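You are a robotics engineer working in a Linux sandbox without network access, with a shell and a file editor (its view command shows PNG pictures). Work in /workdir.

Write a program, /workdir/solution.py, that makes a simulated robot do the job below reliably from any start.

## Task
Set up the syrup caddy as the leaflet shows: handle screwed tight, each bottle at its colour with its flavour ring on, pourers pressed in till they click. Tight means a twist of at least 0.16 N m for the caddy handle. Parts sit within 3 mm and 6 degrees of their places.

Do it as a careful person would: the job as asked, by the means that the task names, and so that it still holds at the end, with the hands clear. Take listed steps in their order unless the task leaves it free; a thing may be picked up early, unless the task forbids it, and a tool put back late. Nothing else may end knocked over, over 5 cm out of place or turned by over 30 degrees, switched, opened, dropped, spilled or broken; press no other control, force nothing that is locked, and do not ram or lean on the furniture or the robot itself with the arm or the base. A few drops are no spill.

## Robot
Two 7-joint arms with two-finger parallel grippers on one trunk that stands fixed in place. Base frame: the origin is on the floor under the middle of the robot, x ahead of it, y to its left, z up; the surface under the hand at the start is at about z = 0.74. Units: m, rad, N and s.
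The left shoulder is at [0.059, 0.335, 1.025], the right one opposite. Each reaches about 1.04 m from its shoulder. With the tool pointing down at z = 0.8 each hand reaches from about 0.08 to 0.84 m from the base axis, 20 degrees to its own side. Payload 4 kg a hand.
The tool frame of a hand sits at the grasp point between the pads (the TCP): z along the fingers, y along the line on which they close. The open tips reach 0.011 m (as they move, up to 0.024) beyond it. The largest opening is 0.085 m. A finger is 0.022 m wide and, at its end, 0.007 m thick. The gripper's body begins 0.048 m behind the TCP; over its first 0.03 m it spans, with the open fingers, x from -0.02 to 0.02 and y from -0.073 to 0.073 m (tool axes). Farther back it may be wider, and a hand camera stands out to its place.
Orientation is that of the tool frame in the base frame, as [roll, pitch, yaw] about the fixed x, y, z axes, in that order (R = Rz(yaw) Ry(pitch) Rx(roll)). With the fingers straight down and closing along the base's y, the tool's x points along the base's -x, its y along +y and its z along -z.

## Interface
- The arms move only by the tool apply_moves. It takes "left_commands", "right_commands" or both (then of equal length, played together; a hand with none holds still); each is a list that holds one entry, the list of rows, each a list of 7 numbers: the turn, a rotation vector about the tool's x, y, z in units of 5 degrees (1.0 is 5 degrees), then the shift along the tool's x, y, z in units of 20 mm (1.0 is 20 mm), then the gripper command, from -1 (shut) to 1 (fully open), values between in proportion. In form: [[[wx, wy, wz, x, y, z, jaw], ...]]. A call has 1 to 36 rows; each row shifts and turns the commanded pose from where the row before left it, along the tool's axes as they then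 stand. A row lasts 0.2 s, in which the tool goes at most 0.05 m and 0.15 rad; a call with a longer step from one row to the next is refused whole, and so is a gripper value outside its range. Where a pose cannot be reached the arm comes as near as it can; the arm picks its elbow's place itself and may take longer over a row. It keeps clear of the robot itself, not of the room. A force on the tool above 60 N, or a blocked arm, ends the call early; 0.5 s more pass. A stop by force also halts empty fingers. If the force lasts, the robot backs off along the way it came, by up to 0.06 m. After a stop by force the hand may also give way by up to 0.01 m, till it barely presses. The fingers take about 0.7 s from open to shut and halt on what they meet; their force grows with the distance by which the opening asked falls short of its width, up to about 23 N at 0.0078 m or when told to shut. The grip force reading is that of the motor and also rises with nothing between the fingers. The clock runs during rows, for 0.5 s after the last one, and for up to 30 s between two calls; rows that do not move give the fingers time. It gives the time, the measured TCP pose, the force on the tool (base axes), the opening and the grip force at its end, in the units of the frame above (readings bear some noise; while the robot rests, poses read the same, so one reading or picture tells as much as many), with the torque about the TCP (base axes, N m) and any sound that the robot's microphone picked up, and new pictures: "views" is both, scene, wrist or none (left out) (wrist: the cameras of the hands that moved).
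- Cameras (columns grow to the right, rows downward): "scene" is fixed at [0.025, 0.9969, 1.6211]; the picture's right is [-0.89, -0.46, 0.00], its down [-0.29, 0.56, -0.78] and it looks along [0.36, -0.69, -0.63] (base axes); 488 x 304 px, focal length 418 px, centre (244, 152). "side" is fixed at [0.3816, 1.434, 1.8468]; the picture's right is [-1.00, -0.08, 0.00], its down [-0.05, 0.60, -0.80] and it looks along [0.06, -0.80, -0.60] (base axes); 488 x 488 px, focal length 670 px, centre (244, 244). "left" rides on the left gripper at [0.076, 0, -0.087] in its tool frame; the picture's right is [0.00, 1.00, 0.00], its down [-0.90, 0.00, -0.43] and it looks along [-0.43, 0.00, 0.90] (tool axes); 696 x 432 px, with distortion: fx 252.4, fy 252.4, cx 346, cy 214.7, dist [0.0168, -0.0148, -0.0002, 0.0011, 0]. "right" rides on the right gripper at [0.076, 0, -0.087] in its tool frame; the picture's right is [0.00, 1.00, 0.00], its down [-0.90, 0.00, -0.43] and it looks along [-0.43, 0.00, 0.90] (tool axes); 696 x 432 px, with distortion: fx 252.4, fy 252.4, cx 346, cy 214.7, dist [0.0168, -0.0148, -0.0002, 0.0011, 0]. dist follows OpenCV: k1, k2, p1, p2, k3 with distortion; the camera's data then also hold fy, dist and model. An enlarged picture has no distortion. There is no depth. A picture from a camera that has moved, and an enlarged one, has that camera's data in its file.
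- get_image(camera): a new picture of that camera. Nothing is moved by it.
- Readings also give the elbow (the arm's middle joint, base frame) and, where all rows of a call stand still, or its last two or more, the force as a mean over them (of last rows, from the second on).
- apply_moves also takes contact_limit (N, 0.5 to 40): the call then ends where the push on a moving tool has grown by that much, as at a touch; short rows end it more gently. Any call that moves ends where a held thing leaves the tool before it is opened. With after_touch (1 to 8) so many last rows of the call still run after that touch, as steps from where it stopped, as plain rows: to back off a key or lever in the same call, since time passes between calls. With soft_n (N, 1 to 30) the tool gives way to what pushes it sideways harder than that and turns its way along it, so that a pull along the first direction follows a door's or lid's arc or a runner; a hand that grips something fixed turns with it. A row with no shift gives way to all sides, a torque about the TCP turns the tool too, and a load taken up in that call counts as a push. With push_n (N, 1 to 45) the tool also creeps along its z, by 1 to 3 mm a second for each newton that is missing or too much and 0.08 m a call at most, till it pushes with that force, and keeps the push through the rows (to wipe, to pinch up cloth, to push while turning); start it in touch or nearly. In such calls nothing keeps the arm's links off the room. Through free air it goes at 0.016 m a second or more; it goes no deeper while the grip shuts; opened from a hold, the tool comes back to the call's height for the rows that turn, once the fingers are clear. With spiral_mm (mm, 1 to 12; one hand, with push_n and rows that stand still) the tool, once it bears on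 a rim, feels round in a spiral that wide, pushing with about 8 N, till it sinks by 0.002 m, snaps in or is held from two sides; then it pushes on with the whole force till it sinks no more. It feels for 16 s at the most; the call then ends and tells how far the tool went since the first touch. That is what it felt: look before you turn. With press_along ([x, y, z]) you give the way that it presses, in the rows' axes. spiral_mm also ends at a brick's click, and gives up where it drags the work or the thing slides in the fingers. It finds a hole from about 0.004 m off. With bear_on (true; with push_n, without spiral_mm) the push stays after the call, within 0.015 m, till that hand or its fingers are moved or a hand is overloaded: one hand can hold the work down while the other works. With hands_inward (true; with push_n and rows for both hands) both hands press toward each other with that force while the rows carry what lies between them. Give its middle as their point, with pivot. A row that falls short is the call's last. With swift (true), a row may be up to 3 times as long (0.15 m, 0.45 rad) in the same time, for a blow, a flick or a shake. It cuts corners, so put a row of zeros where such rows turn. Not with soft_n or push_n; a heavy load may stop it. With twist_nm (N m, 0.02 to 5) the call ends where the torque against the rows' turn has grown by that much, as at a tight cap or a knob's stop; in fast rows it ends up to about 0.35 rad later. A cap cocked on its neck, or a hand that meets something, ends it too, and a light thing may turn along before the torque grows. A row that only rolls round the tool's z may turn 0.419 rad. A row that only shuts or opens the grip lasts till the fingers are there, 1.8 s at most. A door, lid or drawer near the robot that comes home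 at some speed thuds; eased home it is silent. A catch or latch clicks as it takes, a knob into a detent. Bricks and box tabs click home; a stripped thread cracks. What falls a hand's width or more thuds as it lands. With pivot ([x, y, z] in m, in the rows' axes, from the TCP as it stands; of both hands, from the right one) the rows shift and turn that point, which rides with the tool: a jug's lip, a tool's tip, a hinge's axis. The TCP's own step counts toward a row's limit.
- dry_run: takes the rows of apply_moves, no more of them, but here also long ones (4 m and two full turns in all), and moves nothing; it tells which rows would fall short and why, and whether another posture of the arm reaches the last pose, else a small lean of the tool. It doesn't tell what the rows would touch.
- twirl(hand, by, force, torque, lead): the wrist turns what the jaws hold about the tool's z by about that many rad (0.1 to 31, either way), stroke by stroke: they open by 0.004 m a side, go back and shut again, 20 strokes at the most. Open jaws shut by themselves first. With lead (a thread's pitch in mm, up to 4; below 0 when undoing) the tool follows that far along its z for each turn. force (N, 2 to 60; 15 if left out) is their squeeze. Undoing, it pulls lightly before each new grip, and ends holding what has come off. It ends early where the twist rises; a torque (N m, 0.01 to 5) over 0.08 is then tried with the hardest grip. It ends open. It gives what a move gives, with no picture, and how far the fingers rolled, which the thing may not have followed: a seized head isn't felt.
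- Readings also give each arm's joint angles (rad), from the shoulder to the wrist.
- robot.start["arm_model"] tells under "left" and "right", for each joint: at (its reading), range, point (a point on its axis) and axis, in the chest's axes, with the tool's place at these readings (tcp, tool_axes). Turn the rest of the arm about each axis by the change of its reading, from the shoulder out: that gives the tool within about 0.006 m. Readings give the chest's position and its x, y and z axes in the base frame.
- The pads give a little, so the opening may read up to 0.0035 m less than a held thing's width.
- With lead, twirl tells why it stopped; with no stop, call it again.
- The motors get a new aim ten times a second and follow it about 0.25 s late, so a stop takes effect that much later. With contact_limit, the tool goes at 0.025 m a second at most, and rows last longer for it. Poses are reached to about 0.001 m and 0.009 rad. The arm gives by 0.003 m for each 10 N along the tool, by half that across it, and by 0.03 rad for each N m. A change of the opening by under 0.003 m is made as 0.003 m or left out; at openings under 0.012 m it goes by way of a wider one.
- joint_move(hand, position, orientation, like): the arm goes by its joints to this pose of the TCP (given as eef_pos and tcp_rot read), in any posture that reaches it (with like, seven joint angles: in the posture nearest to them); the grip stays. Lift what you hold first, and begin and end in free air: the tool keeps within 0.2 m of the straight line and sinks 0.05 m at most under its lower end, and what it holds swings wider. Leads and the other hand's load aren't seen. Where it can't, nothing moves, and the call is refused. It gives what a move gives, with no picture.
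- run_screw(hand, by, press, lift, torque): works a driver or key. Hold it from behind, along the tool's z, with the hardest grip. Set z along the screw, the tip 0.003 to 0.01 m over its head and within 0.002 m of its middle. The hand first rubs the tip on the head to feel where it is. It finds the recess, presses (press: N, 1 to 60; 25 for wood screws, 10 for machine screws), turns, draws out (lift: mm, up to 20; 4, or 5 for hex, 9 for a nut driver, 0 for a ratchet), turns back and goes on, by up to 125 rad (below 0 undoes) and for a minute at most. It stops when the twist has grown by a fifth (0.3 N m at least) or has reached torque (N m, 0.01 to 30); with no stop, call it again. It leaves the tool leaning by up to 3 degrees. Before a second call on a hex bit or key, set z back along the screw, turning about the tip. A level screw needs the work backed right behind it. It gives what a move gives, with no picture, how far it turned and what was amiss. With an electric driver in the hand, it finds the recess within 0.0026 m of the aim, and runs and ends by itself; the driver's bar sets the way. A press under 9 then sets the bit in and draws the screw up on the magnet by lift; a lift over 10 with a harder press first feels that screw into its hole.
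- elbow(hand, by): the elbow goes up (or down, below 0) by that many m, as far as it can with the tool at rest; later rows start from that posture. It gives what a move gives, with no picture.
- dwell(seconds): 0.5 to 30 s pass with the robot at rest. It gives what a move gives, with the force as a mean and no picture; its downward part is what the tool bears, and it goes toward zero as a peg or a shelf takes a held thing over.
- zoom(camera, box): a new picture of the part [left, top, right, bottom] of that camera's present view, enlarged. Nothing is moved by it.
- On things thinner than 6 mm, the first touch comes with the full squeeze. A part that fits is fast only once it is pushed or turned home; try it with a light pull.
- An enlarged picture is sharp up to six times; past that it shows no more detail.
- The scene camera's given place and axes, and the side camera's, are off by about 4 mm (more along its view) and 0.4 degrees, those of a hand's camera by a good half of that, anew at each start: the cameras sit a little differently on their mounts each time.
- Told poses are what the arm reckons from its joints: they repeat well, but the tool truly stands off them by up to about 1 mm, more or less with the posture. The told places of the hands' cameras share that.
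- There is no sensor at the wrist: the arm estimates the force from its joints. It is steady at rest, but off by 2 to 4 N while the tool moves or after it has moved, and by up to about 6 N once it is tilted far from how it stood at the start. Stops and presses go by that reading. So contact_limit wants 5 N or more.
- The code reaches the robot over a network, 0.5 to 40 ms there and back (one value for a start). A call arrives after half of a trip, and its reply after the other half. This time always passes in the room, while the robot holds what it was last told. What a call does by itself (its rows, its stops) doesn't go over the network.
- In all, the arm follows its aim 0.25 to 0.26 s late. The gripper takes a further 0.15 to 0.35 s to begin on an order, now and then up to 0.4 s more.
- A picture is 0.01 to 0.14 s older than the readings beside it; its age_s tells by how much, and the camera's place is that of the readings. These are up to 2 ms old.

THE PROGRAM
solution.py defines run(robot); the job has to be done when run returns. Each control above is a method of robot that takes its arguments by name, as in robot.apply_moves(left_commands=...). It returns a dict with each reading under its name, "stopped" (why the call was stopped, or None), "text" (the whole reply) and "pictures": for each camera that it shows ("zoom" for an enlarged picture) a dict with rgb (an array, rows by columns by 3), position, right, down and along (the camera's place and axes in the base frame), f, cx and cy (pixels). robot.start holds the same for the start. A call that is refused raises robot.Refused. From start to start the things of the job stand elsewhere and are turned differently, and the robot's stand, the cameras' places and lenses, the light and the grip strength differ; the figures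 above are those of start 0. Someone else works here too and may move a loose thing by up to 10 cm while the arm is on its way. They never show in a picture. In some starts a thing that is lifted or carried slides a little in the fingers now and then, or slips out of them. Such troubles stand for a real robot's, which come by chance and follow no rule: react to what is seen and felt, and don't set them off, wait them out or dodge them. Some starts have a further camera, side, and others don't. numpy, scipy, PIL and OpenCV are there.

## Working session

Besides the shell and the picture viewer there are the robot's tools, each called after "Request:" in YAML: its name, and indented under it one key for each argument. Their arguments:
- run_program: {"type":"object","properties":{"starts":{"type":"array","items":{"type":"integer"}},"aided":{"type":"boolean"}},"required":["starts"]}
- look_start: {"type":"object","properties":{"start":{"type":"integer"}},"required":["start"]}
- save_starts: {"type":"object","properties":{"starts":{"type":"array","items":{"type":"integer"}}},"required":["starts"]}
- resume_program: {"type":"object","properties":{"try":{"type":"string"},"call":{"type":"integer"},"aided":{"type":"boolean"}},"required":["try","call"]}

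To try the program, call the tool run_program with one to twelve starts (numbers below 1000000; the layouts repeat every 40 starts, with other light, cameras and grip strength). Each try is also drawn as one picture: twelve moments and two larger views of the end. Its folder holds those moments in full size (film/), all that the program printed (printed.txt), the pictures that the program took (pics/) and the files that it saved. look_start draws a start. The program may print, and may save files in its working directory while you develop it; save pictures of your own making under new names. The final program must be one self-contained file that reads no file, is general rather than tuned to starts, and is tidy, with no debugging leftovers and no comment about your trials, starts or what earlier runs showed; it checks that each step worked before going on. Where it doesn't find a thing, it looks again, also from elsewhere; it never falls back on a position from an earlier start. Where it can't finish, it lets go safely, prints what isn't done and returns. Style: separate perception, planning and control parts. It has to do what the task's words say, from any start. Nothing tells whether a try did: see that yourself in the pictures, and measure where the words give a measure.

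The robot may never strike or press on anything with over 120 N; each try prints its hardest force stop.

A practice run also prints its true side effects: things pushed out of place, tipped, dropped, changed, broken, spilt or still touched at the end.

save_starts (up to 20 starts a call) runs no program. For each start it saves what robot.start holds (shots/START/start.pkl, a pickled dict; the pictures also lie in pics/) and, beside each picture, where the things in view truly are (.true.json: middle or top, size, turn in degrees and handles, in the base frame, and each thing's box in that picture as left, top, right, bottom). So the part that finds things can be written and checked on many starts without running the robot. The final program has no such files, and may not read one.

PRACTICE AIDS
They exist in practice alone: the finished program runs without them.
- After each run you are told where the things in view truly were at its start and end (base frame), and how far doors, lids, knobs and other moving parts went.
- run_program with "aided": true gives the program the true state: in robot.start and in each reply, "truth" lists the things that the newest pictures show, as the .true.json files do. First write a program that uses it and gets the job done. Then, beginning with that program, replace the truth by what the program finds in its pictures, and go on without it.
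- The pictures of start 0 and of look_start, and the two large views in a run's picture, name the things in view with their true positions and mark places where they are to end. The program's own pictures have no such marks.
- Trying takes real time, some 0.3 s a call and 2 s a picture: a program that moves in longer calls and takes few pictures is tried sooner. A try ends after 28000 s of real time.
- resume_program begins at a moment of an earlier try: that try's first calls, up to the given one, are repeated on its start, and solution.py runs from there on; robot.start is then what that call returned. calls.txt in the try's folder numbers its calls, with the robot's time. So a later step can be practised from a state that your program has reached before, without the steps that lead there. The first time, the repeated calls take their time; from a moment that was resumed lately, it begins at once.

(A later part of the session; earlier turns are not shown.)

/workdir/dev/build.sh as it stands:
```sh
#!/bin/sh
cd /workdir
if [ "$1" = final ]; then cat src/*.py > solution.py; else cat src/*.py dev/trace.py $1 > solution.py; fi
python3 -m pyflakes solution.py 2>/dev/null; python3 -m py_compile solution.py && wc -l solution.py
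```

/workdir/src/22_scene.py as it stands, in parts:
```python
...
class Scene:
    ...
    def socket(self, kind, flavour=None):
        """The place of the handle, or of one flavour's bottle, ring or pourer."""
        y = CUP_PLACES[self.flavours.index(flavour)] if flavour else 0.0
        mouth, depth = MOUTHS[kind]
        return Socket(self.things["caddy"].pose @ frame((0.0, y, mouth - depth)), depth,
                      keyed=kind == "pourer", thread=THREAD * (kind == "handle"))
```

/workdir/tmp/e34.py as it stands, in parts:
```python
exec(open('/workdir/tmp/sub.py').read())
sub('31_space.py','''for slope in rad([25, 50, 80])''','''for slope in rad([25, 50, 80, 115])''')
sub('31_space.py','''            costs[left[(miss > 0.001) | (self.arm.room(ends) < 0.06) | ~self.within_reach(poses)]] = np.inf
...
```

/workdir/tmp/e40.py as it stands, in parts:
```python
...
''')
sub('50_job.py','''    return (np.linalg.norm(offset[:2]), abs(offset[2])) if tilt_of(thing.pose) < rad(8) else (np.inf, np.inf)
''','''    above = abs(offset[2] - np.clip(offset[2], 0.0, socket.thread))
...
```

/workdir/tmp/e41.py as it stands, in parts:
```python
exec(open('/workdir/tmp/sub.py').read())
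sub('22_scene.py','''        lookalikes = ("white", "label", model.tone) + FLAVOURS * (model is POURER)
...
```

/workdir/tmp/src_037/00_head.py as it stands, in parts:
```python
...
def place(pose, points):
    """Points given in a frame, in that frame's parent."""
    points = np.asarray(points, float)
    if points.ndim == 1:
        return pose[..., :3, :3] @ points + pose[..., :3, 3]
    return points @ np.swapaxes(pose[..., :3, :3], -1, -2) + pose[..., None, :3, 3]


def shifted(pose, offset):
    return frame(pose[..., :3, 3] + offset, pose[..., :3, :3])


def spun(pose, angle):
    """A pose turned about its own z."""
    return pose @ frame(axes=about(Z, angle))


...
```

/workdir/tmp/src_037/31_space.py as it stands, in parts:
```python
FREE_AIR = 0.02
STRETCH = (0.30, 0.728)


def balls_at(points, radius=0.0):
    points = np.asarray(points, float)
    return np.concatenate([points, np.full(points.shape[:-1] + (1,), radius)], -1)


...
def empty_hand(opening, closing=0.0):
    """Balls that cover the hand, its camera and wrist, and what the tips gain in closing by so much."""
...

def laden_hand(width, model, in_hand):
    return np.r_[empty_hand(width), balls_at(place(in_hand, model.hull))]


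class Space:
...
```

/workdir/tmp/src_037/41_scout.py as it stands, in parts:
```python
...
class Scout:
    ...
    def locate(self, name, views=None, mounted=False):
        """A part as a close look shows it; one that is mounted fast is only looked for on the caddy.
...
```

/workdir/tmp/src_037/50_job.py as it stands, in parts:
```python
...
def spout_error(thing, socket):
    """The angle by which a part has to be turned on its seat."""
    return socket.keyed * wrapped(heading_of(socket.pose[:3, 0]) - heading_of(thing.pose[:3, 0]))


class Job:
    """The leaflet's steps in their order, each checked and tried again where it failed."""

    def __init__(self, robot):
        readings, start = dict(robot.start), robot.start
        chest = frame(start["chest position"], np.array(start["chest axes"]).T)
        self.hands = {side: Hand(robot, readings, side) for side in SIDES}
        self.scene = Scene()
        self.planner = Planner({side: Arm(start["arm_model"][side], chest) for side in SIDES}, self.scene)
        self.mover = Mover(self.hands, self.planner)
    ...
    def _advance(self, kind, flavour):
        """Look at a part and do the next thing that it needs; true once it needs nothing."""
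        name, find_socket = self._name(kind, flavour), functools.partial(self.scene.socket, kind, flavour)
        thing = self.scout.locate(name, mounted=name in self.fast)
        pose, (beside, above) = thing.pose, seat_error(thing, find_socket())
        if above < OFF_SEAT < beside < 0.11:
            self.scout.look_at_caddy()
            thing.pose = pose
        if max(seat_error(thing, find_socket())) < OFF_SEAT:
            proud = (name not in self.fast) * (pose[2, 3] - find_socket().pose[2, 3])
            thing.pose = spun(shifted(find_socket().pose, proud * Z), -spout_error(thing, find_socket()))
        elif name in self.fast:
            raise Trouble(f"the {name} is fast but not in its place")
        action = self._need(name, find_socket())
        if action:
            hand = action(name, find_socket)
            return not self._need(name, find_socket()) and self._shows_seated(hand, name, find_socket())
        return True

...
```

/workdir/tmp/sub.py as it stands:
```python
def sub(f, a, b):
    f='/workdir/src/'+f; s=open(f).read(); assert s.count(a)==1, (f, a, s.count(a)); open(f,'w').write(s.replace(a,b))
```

```bash
cd /workdir && sed -n '296,346p' runs/037_start256/log.txt | cut -c1-190; grep -n "handle" runs/037_start256/log.txt | cut -c1-170 | head -20
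```

```text
 917.3 #359    . apply r {'contact_limit': 7} [ 0.6006 -0.3237  0.7835] F [0.9, 0.4, 1.2] Tz 0.19 w 0.0416 0.1 
 918.0 #360    . apply r {'contact_limit': 7} [ 0.6014 -0.3246  0.7828] F [0.3, -0.3, -0.4] Tz 0.26 w 0.0416 0.0 
 921.5 #363    = fit_held pourer/bla m0.87 [ 0.6023 -0.3222  0.8522] t0 h48 ERR[1.3 0.8 0.2] t0 y49 d[ 0.   2.  -0.3] 0.6deg 
 921.5 #363   > put 
 921.5 #363    = placing right h0.022 at [0.585 0.139 0.904] lean 10 cam+0.2 out [0.008 0.008 0.056] 
 921.5 #363    = route 2 legs 
 924.5 #364    . joint r  [ 0.5226 -0.0588  1.0403] F [-2.0, 5.3, 2.7] Tz 0.18 w 0.0 32.4 heard: thud, thud | stopped (right hand): the held thing left the tool
 924.5 #364    !! TROUBLE in travel the arm did not arrive: stopped (right hand): the held thing left the tool; the commanded pose is now the measured one
 924.5 #364  > make_safe 
 924.5 #364   > set_down 
 924.5 #364   > set_down 
 924.5 #364  > _advance =================== pourer mint
 933.5 #368   = refound pourer/bla m0.01 [ 0.5367 -0.0257  0.7508] t112 h112 ERR[  10.7 -101.7   -4.2] t90 y255 (1.1s)
 933.5 #368   = _close_look pourer 2 pourer/bla m0.01 [ 0.5367 -0.0257  0.7508] t112 h112 ERR[  10.7 -101.7   -4.2] t90 y255 (1.3s)
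 933.5 #368   > look_round [ 0.5247 -0.0556  0.77  ]
 940.3 #372    = followed caddy/lab m0.89 [0.5787 0.1012 0.7637] t0 h0 ERR[-2.3  1.2  1.7] t0 y0 d[-1.4 -0.4 -0.1] 
 940.3 #372    = followed board/woo m0.88 [0.6312 0.36   0.7391] t0 h5 d[-3.7 -0.4  0. ] 
 940.3 #372   = _leads pourer 2 0.69 [0.522 0.063 0.754] t91 
 944.6 #374   = route 2 legs 
 948.9 #377   = _close_look pourer 2 pourer/bla m0.86 [0.526  0.0756 0.7539] t90 h75 ERR[-0.  -0.4 -1.1] t90 y255 (1.4s)
 948.9 #377   = transfer NONE 
 948.9 #377   = transfer left h0.004 at [0.506 0.048 0.774] lean 30 cam-0.0 out [0.    0.    0.048] -> TABLE [0.432 0.191 0.755] (3.2s)
 948.9 #377   > pick pourer 2
 960.0 #380    = route 2 legs 
 967.9 #383    . apply l {'contact_limit': 9} [0.507  0.0469 0.8142] F [-4.1, -0.6, 1.5] Tz 0.11 w 0.0276 0.1 
 967.9 #384    = followed pourer/bla m0.84 [0.525  0.0771 0.7539] t90 h75 ERR[-1.   1.1 -1.1] t90 y255 d[-0.9  1.4 -0.1] 
 972.0 #387    . apply l {'contact_limit': 7} [0.505  0.0489 0.7732] F [-3.0, -2.2, 0.6] Tz 0.28 w 0.0276 0.0 
 972.8 #388    . apply l {'contact_limit': 7} [0.5059 0.0493 0.7741] F [-2.6, -2.4, 0.5] Tz 0.18 w 0.0276 0.1 
 976.1 #391    = fit_held pourer/bla m0.56 [0.5247 0.0785 0.7919] t90 h74 ERR[-0.3  0.5 -1.1] t90 y255 d[-0.2 -1.4  0.9] 1.0deg 
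 976.1 #391   > put 
 976.1 #391    = placing left h0.004 at [0.427 0.191 0.779] lean 4 cam-0.0 out [0.    0.    0.022] 
 977.5 #392    = route 2 legs 
 977.5 #392    REFUSED joint_move {'hand': 'left', 'position': [0.3437112090757065, -0.008001644994209078, 0.8452848401608317], 'like': [0.34090161081998704, 0.49830641757567806, -0.48875224
 977.5 #392    !! TROUBLE in travel joint_move was refused: it found no way there; nothing moved
 988.1 #396    = fit_held pourer/bla m0.49 [0.3961 0.1923 0.7773] t90 h-180 ERR[ 0.1 -0.7  0.3] t90 y0 d[-0.3  0.6 -0.8] 1.1deg 
 989.4 #397    . apply l {'contact_limit': 9} [0.4278 0.19   0.7913] F [-2.1, 0.7, 2.9] Tz 0.12 w 0.0127 43.2 
 989.4 #398    = fit_held pourer/bla m0.56 [0.3975 0.191  0.7671] t91 h180 ERR[ 0.5 -1.  -1.9] t90 y0 d[-0.9 -0.   0.6] 0.9deg 
 990.8 #399    . apply l {'contact_limit': 7} [0.4263 0.1904 0.7852] F [-3.5, -0.1, 1.9] Tz 0.13 w 0.0127 42.6 
 991.5 #400    . apply l {'contact_limit': 7} [0.4263 0.1903 0.7839] F [-3.2, 0.2, 2.2] Tz 0.1 w 0.0127 42.5 
 993.5 #401    . apply l {'contact_limit': 7} [0.4261 0.1902 0.7773] F [-4.4, 0.4, 2.2] Tz 0.04 w 0.0127 42.9 stopped in row 7 (left hand): touch
 993.5 #401    = _lower -1.2 mm 
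 995.6 #403  > _advance =================== pourer mint
1012.2 #408   = _close_look pourer 2 pourer/bla m0.90 [0.3951 0.1923 0.7534] t90 h-180 ERR[ 0.1 -0.7 -1.6] t90 y0 (1.1s)
1012.2 #408   = transfer right h0.022 at [0.395 0.192 0.767] lean 45 cam-0.7 out [0.   0.   0.04] -> caddy [0.586 0.141 0.861] (2.1s)
1012.2 #408   > pick pourer 2
1028.7 #410    = route 2 legs 
1033.8 #413    = followed pourer/bla m0.92 [0.3963 0.1928 0.7535] t90 h-180 ERR[ 1.3 -0.2 -1.5] t90 y0 d[1.3 0.5 0.2] 
1037.5 #416    . apply r {'contact_limit': 7} [0.3962 0.1928 0.767 ] F [1.5, 2.2, -2.7] Tz -0.09 w 0.0412 0.1 
1040.0 #419    = fit_held pourer/bla m0.87 [0.3958 0.1918 0.7941] t89 h-179 ERR[ 1.8 -0.2 -0.9] t89 y1 d[-0.  -0.7 -0.6] 1.6deg 
1040.0 #419   > put 
1040.0 #419    = placing right h0.022 at [0.585 0.128 0.897] lean 45 cam+0.7 out [0.008 0.008 0.056] 
8:  50.3 #22    = _leads handle 0.73 [0.636 0.361 0.894] t0 ; 0.39 [0.545 0.081 0.773] t88 ; 0.31 [ 0.606 -0.007  0.754] t87 (14.4s)
25:    handle handle/bro m0.73 [0.6364 0.3604 0.8311] t0 h-0 ERR[0.4 0.4 0.1] t0 y6
38: 113.9 #30   > _advance =================== handle None
40: 132.2 #36    = _close_look handle handle/bro m0.81 [0.6345 0.3609 0.8312] t0 h0 ERR[-1.5  0.9  0.2] t0 y6 (2.2s)
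42: 132.2 #36    > pick handle
44: 147.1 #40     = followed handle/bro m0.80 [0.6372 0.3617 0.8312] t0 h0 ERR[1.2 1.7 0.2] t0 y6 d[2.7 0.7 0. ] 
47: 153.8 #46     = fit_held handle/bro m0.65 [0.6371 0.362  0.8727] t0 h0 ERR[ 1.1  1.  -0.3] t1 y6 d[ 0.  -0.7  0.4] 0.0deg 
51: 157.8 #49     = fit_held handle/bro m0.67 [0.5868 0.1006 0.8942] t0 h-50 ERR[1.8 0.6 0.2] t1 y-44 d[-0.4  0.7 -0.8] 0.3deg 
54: 160.2 #52     = fit_held handle/bro m0.73 [0.5879 0.1015 0.8653] t0 h-50 ERR[0.9 0.5 0.3] t0 y-44 d[ 0.4 -0.   0.3] 0.1deg 
61: 168.7 #59   > _advance =================== handle None
62: 184.2 #64    = _close_look handle handle/bro m0.81 [0.5871 0.1    0.8444] t0 h-54 ERR[0.1 0.  0.4] t0 y-44 (1.9s)
65: 200.3 #67     = followed handle/bro m0.77 [0.5883 0.1006 0.8444] t0 h0 ERR[1.3 0.6 0.4] t0 y-44 d[ 0.  -0.5  0. ] 
67: 202.1 #69     = followed handle/bro m0.77 [0.5881 0.1007 0.8444] t0 h0 ERR[1.1 0.7 0.4] t0 y-44 d[-0.2  0.1  0. ] 
74: 358.7 #80    = followed handle/bro m0.74 [0.5889 0.1019 0.8393] t0 h0 ERR[ 0.9  1.9 -0.7] t0 y-44 d[0.6 0.6 0. ] 
563:1611.1 #669   = followed handle/bro m0.75 [0.5861 0.1012 0.8415] t0 h-0 ERR[-0.9  1.2  1.5] t0 y-44 d[-0.1  0.5 -0.3] 
```

```bash
cd /workdir && export OMP_NUM_THREADS=1 OPENBLAS_NUM_THREADS=1 && cat dev/fuzz.py && (time python3 dev/fuzz.py 0 6) > tmp/fz_before.txt 2>&1; tail -25 tmp/fz_before.txt
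```

```text
"""Planning-only trial of the whole job on recombined layouts, with a kinematic stand-in for the robot."""
exec(open('/workdir/dev/lay.py').read())
import traceback
def synth(seed):
    r=np.random.default_rng(seed); keys=list(LAY); pick=lambda: LAY[keys[r.integers(len(keys))]]
    cad=pick()['caddy'].copy(); cad[:2,3]=pick()['caddy'][0,3],pick()['caddy'][1,3]
    d={'caddy':cad}; solids=[CADDY.solid.at(cad)]
    rel=lambda src,n: shifted(src[n],(cad[:3,3]-src['caddy'][:3,3])*(1,1,0))
    for n in FIXTURES:
        while True:
            src=pick(); p=rel(src,n); m=FIXTURES[n][0]
            if Solid.union(solids).distances(place(p,m.skin)).min()>0.003: break
        d[n]=p; solids.append(m.solid.at(p))
        if n=='bottle board': d['handle']=rel(src,'handle'); solids.append(HANDLE.solid.at(d['handle']))
    sc=Scene(); sc.things={n:Thing(FIXTURES[n][0],d[n]) for n in FIXTURES}
    for n in r.permutation([n for n in PARTS if n!='handle']):
        m=PARTS[n]
        for k in range(400):
            src=pick(); p=rel(src,n); board='bottle board' if m.kind=='bottle' else 'pourer board'
            hold=m is POURER and tilt_of(p)<0.1 and any(np.linalg.norm(place(src[board],(*h,0))[:2]-src[n][:2,3])<0.004 for h in HOLDERS)
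            if hold: p=d[board]@inverse(src[board])@src[n]
            else:
                spot=place(p,m.middle)+np.r_[r.normal(0,0.012,2),0]; ax=about(Z,r.uniform(-3.14,3.14))@p[:3,:3]
                p=m.resting(spot,ax,sc.level_under(spot))
            if Solid.union(solids).distances(shifted(frame(place(p,m.skin)),0.004*Z)[:,:3,3]).min()>(0.002 if not hold else -0.001): break
        else: return synth(seed+10**6)
        d[str(n)]=p; solids.append(m.solid.at(p))
    return d
NOTES=[]
class Robot:
    class Refused(Exception): pass
    start=st
class Fake(Hand):
    def __init__(s,robot,readings,side):
        s.side,s.opening,s.load,s.clicks,s.w=side,FULL_OPENING,None,0,FULL_OPENING; s.q=np.array(st[side+'_joint angles']); s.arm=Arm(st['arm_model'][side],ch); s.expect=0
    pose=property(lambda s:s.arm.forward(s.q[None])[0][0]); joints=property(lambda s:s.q); width=property(lambda s:s.w)
    def travel(s,pose,joints): s.q=s.arm.follow(joints[None],pose[None])[0][0]
    def push(s,target,step,limit=None):
        a=s.pose; spin=turn_vector(a[:3,:3].T@target[:3,:3])
        for u in np.linspace(0,1,5)[1:]:
            q,miss=s.arm.follow(s.q[None],frame(a[:3,3]+u*(target[:3,3]-a[:3,3]),a[:3,:3]@turn(spin*u))[None],5)
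            if miss[0]>0.002 or s.arm.room(q[0])<0: NOTES.append('short'); break
            s.q=q[0]
        return {'stopped':None}
    def set_opening(s,o): s.opening=o; s.w=o or s.expect
    def run_down(s,t): return {'stopped':'yes'}
    def twist(s,t): return True
    def calibrate(s): pass
    def view_of(s,p): return None
    def wide_view(s): return None
    def close_view(s,*a):
        class V: eye=place(s.pose,CAMERA)
        return V
Hand=Fake
def _stock(s,v):
    s.scene.furnish(Thing(CADDY,D['caddy'].copy())); s._survey()
    for n,p in D.items():
        if n!='caddy': s.scene.things[n]=Thing(PARTS[n] if n in PARTS else FIXTURES[n][0],p.copy(),0.9)
Scout.take_stock=_stock; Scout._check_fixtures=lambda s,v:None
refound=lambda t,v,a: Thing(t.model,t.pose,0.9); followed=refound; levelled=lambda t,*a:t; with_spout=lambda t,*a:Thing(POURER,t.pose,0.9)
Handler.glance=lambda s,h,n:Thing(s.scene.things[n].model,s.scene.things[n].pose,0.9); Handler._sight_load=lambda s,h:None; Handler._sight_caddy=lambda *a:True
def _low(s,h,seated): h.push(seated,0.002); return h.pose[2,3]-seated[2,3]
Handler._lower=_low
def _press(s,h): h.clicks+=1
Handler.press=_press
_re_=Handler._reach
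def _reach(s,n,v,o): s.hands[v.side].expect=v.grip.width; return _re_(s,n,v,o)
Handler._reach=_reach
_tr=Planner.transfer
def _t(s,n,k):
    r=_tr(s,n,k)
    if r and not r[1].depth: NOTES.append('via:'+n)
    return r
Planner.transfer=_t
_print=print
def print(*a,**k): NOTES.append(' '.join(map(str,a)))
if __name__=='__main__':
  for seed in range(int(sys.argv[1]),int(sys.argv[2])):
    D=synth(seed); NOTES.clear(); t=time.time()
    try: run(Robot)
    except Exception: NOTES.append(traceback.format_exc())
    _print(seed,'OK ' if NOTES[-1]=='The caddy is set up.' else 'FAIL',D['caddy'][:2,3].round(2),'%.0fs'%(time.time()-t),' | '.join(NOTES[:-1] if NOTES[-1]=='The caddy is set up.' else NOTES),flush=True)
0 OK  [0.59 0.1 ] 16s via:mint bottle
1 OK  [0.59 0.1 ] 13s 
2 OK  [0.59 0.1 ] 15s via:lemon bottle
3 OK  [ 0.54 -0.05] 13s via:cherry bottle
4 OK  [0.59 0.  ] 14s via:mint bottle
5 OK  [0.54 0.1 ] 18s via:grape bottle | via:mint bottle

real	1m29.835s
user	1m22.319s
sys	0m6.980s
```

```bash
cd /workdir && export OMP_NUM_THREADS=1 OPENBLAS_NUM_THREADS=1 && cat > tmp/e42.py <<'EOF'
exec(open('/workdir/tmp/sub.py').read())
sub('31_space.py','''def laden_hand(width, model, in_hand):
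    return np.r_[empty_hand(width), balls_at(place(in_hand, model.hull))]
''','''def laden_hand(width, model, in_hand):
    """The hand with a part, and with the room between its fingers, where nothing else may get."""
    return np.r_[empty_hand(width), balls_at(place(in_hand, model.hull)), balls_at(THROAT)]
''')
sub('31_space.py','''STRETCH = (0.30, 0.728)
''','''STRETCH = (0.30, 0.728)
THROAT = list(itertools.product((-0.0195, 0.0, 0.0195), (0.0,), (-0.02, -0.035)))
''')
sub('50_job.py','''class Job:
''','''def on_seat(thing, socket, proud=0.0):
    """The pose of a part on its socket, turned as it is, and standing proud by so much."""
    return spun(shifted(socket.pose, proud * Z), -spout_error(thing, socket))


class Job:
''')
sub('50_job.py','''        thing = self.scout.locate(name, mounted=name in self.fast)
''','''        if name in self.fast and name in self.scene.things:
            self.scene.things[name].pose = on_seat(self.scene.things[name], find_socket())
        thing = self.scout.locate(name, mounted=name in self.fast)
''')
sub('50_job.py','''            thing.pose = spun(shifted(find_socket().pose, proud * Z), -spout_error(thing, find_socket()))
''','''            thing.pose = on_seat(thing, find_socket(), proud)
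''')
EOF
python3 tmp/e42.py; awk 'length>120' src/*.py; python3 dev/fuzz.py 0 30 2>&1 | tail -32
```

```text
0 OK  [0.59 0.1 ] 17s via:mint bottle
1 OK  [0.59 0.1 ] 13s 
2 OK  [0.59 0.1 ] 15s via:lemon bottle
3 OK  [ 0.54 -0.05] 13s via:cherry bottle
4 OK  [0.59 0.  ] 14s via:mint bottle
5 OK  [0.54 0.1 ] 17s via:grape bottle | via:mint bottle
6 OK  [0.64 0.1 ] 17s via:cherry bottle
7 OK  [0.59 0.05] 19s via:mint bottle | via:cherry bottle
8 OK  [0.54 0.1 ] 13s 
9 OK  [0.64 0.15] 14s 
10 OK  [0.54 0.05] 20s via:cherry bottle | Setback: no free way was found for the arm
11 OK  [0.59 0.1 ] 16s 
12 OK  [0.59 0.05] 13s 
13 OK  [0.64 0.05] 18s via:mint ring
14 OK  [0.59 0.1 ] 19s via:pourer 1 | via:cherry bottle | via:mint ring
15 OK  [0.54 0.15] 20s via:mint ring | via:pourer 2
16 OK  [0.59 0.05] 13s via:cherry bottle
17 OK  [0.54 0.1 ] 17s via:mint bottle | via:mint bottle
18 OK  [0.54 0.1 ] 14s via:mint bottle
19 OK  [0.54 0.  ] 15s via:pourer 1
20 OK  [0.64 0.05] 14s via:mint bottle
21 OK  [0.54 0.05] 14s via:mint bottle
22 OK  [0.64 0.1 ] 22s via:mint bottle | via:grape bottle | via:mint ring
23 OK  [0.54 0.  ] 16s via:cherry bottle
24 OK  [0.54 0.1 ] 16s via:mint bottle | via:cherry bottle
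25 OK  [0.54 0.1 ] 17s via:mint bottle | via:lemon bottle
26 OK  [0.59 0.  ] 18s via:grape bottle | via:mint bottle
27 OK  [0.64 0.1 ] 19s via:mint bottle
28 OK  [0.54 0.1 ] 17s via:grape bottle
29 OK  [0.59 0.05] 13s via:mint bottle
```

```bash
cd /workdir && dev/build.sh && python3 -c "import ast;ast.parse(open('solution.py').read())" && rm -rf tmp/src_038 && cp -r src tmp/src_038
```

```text
2528 solution.py
```

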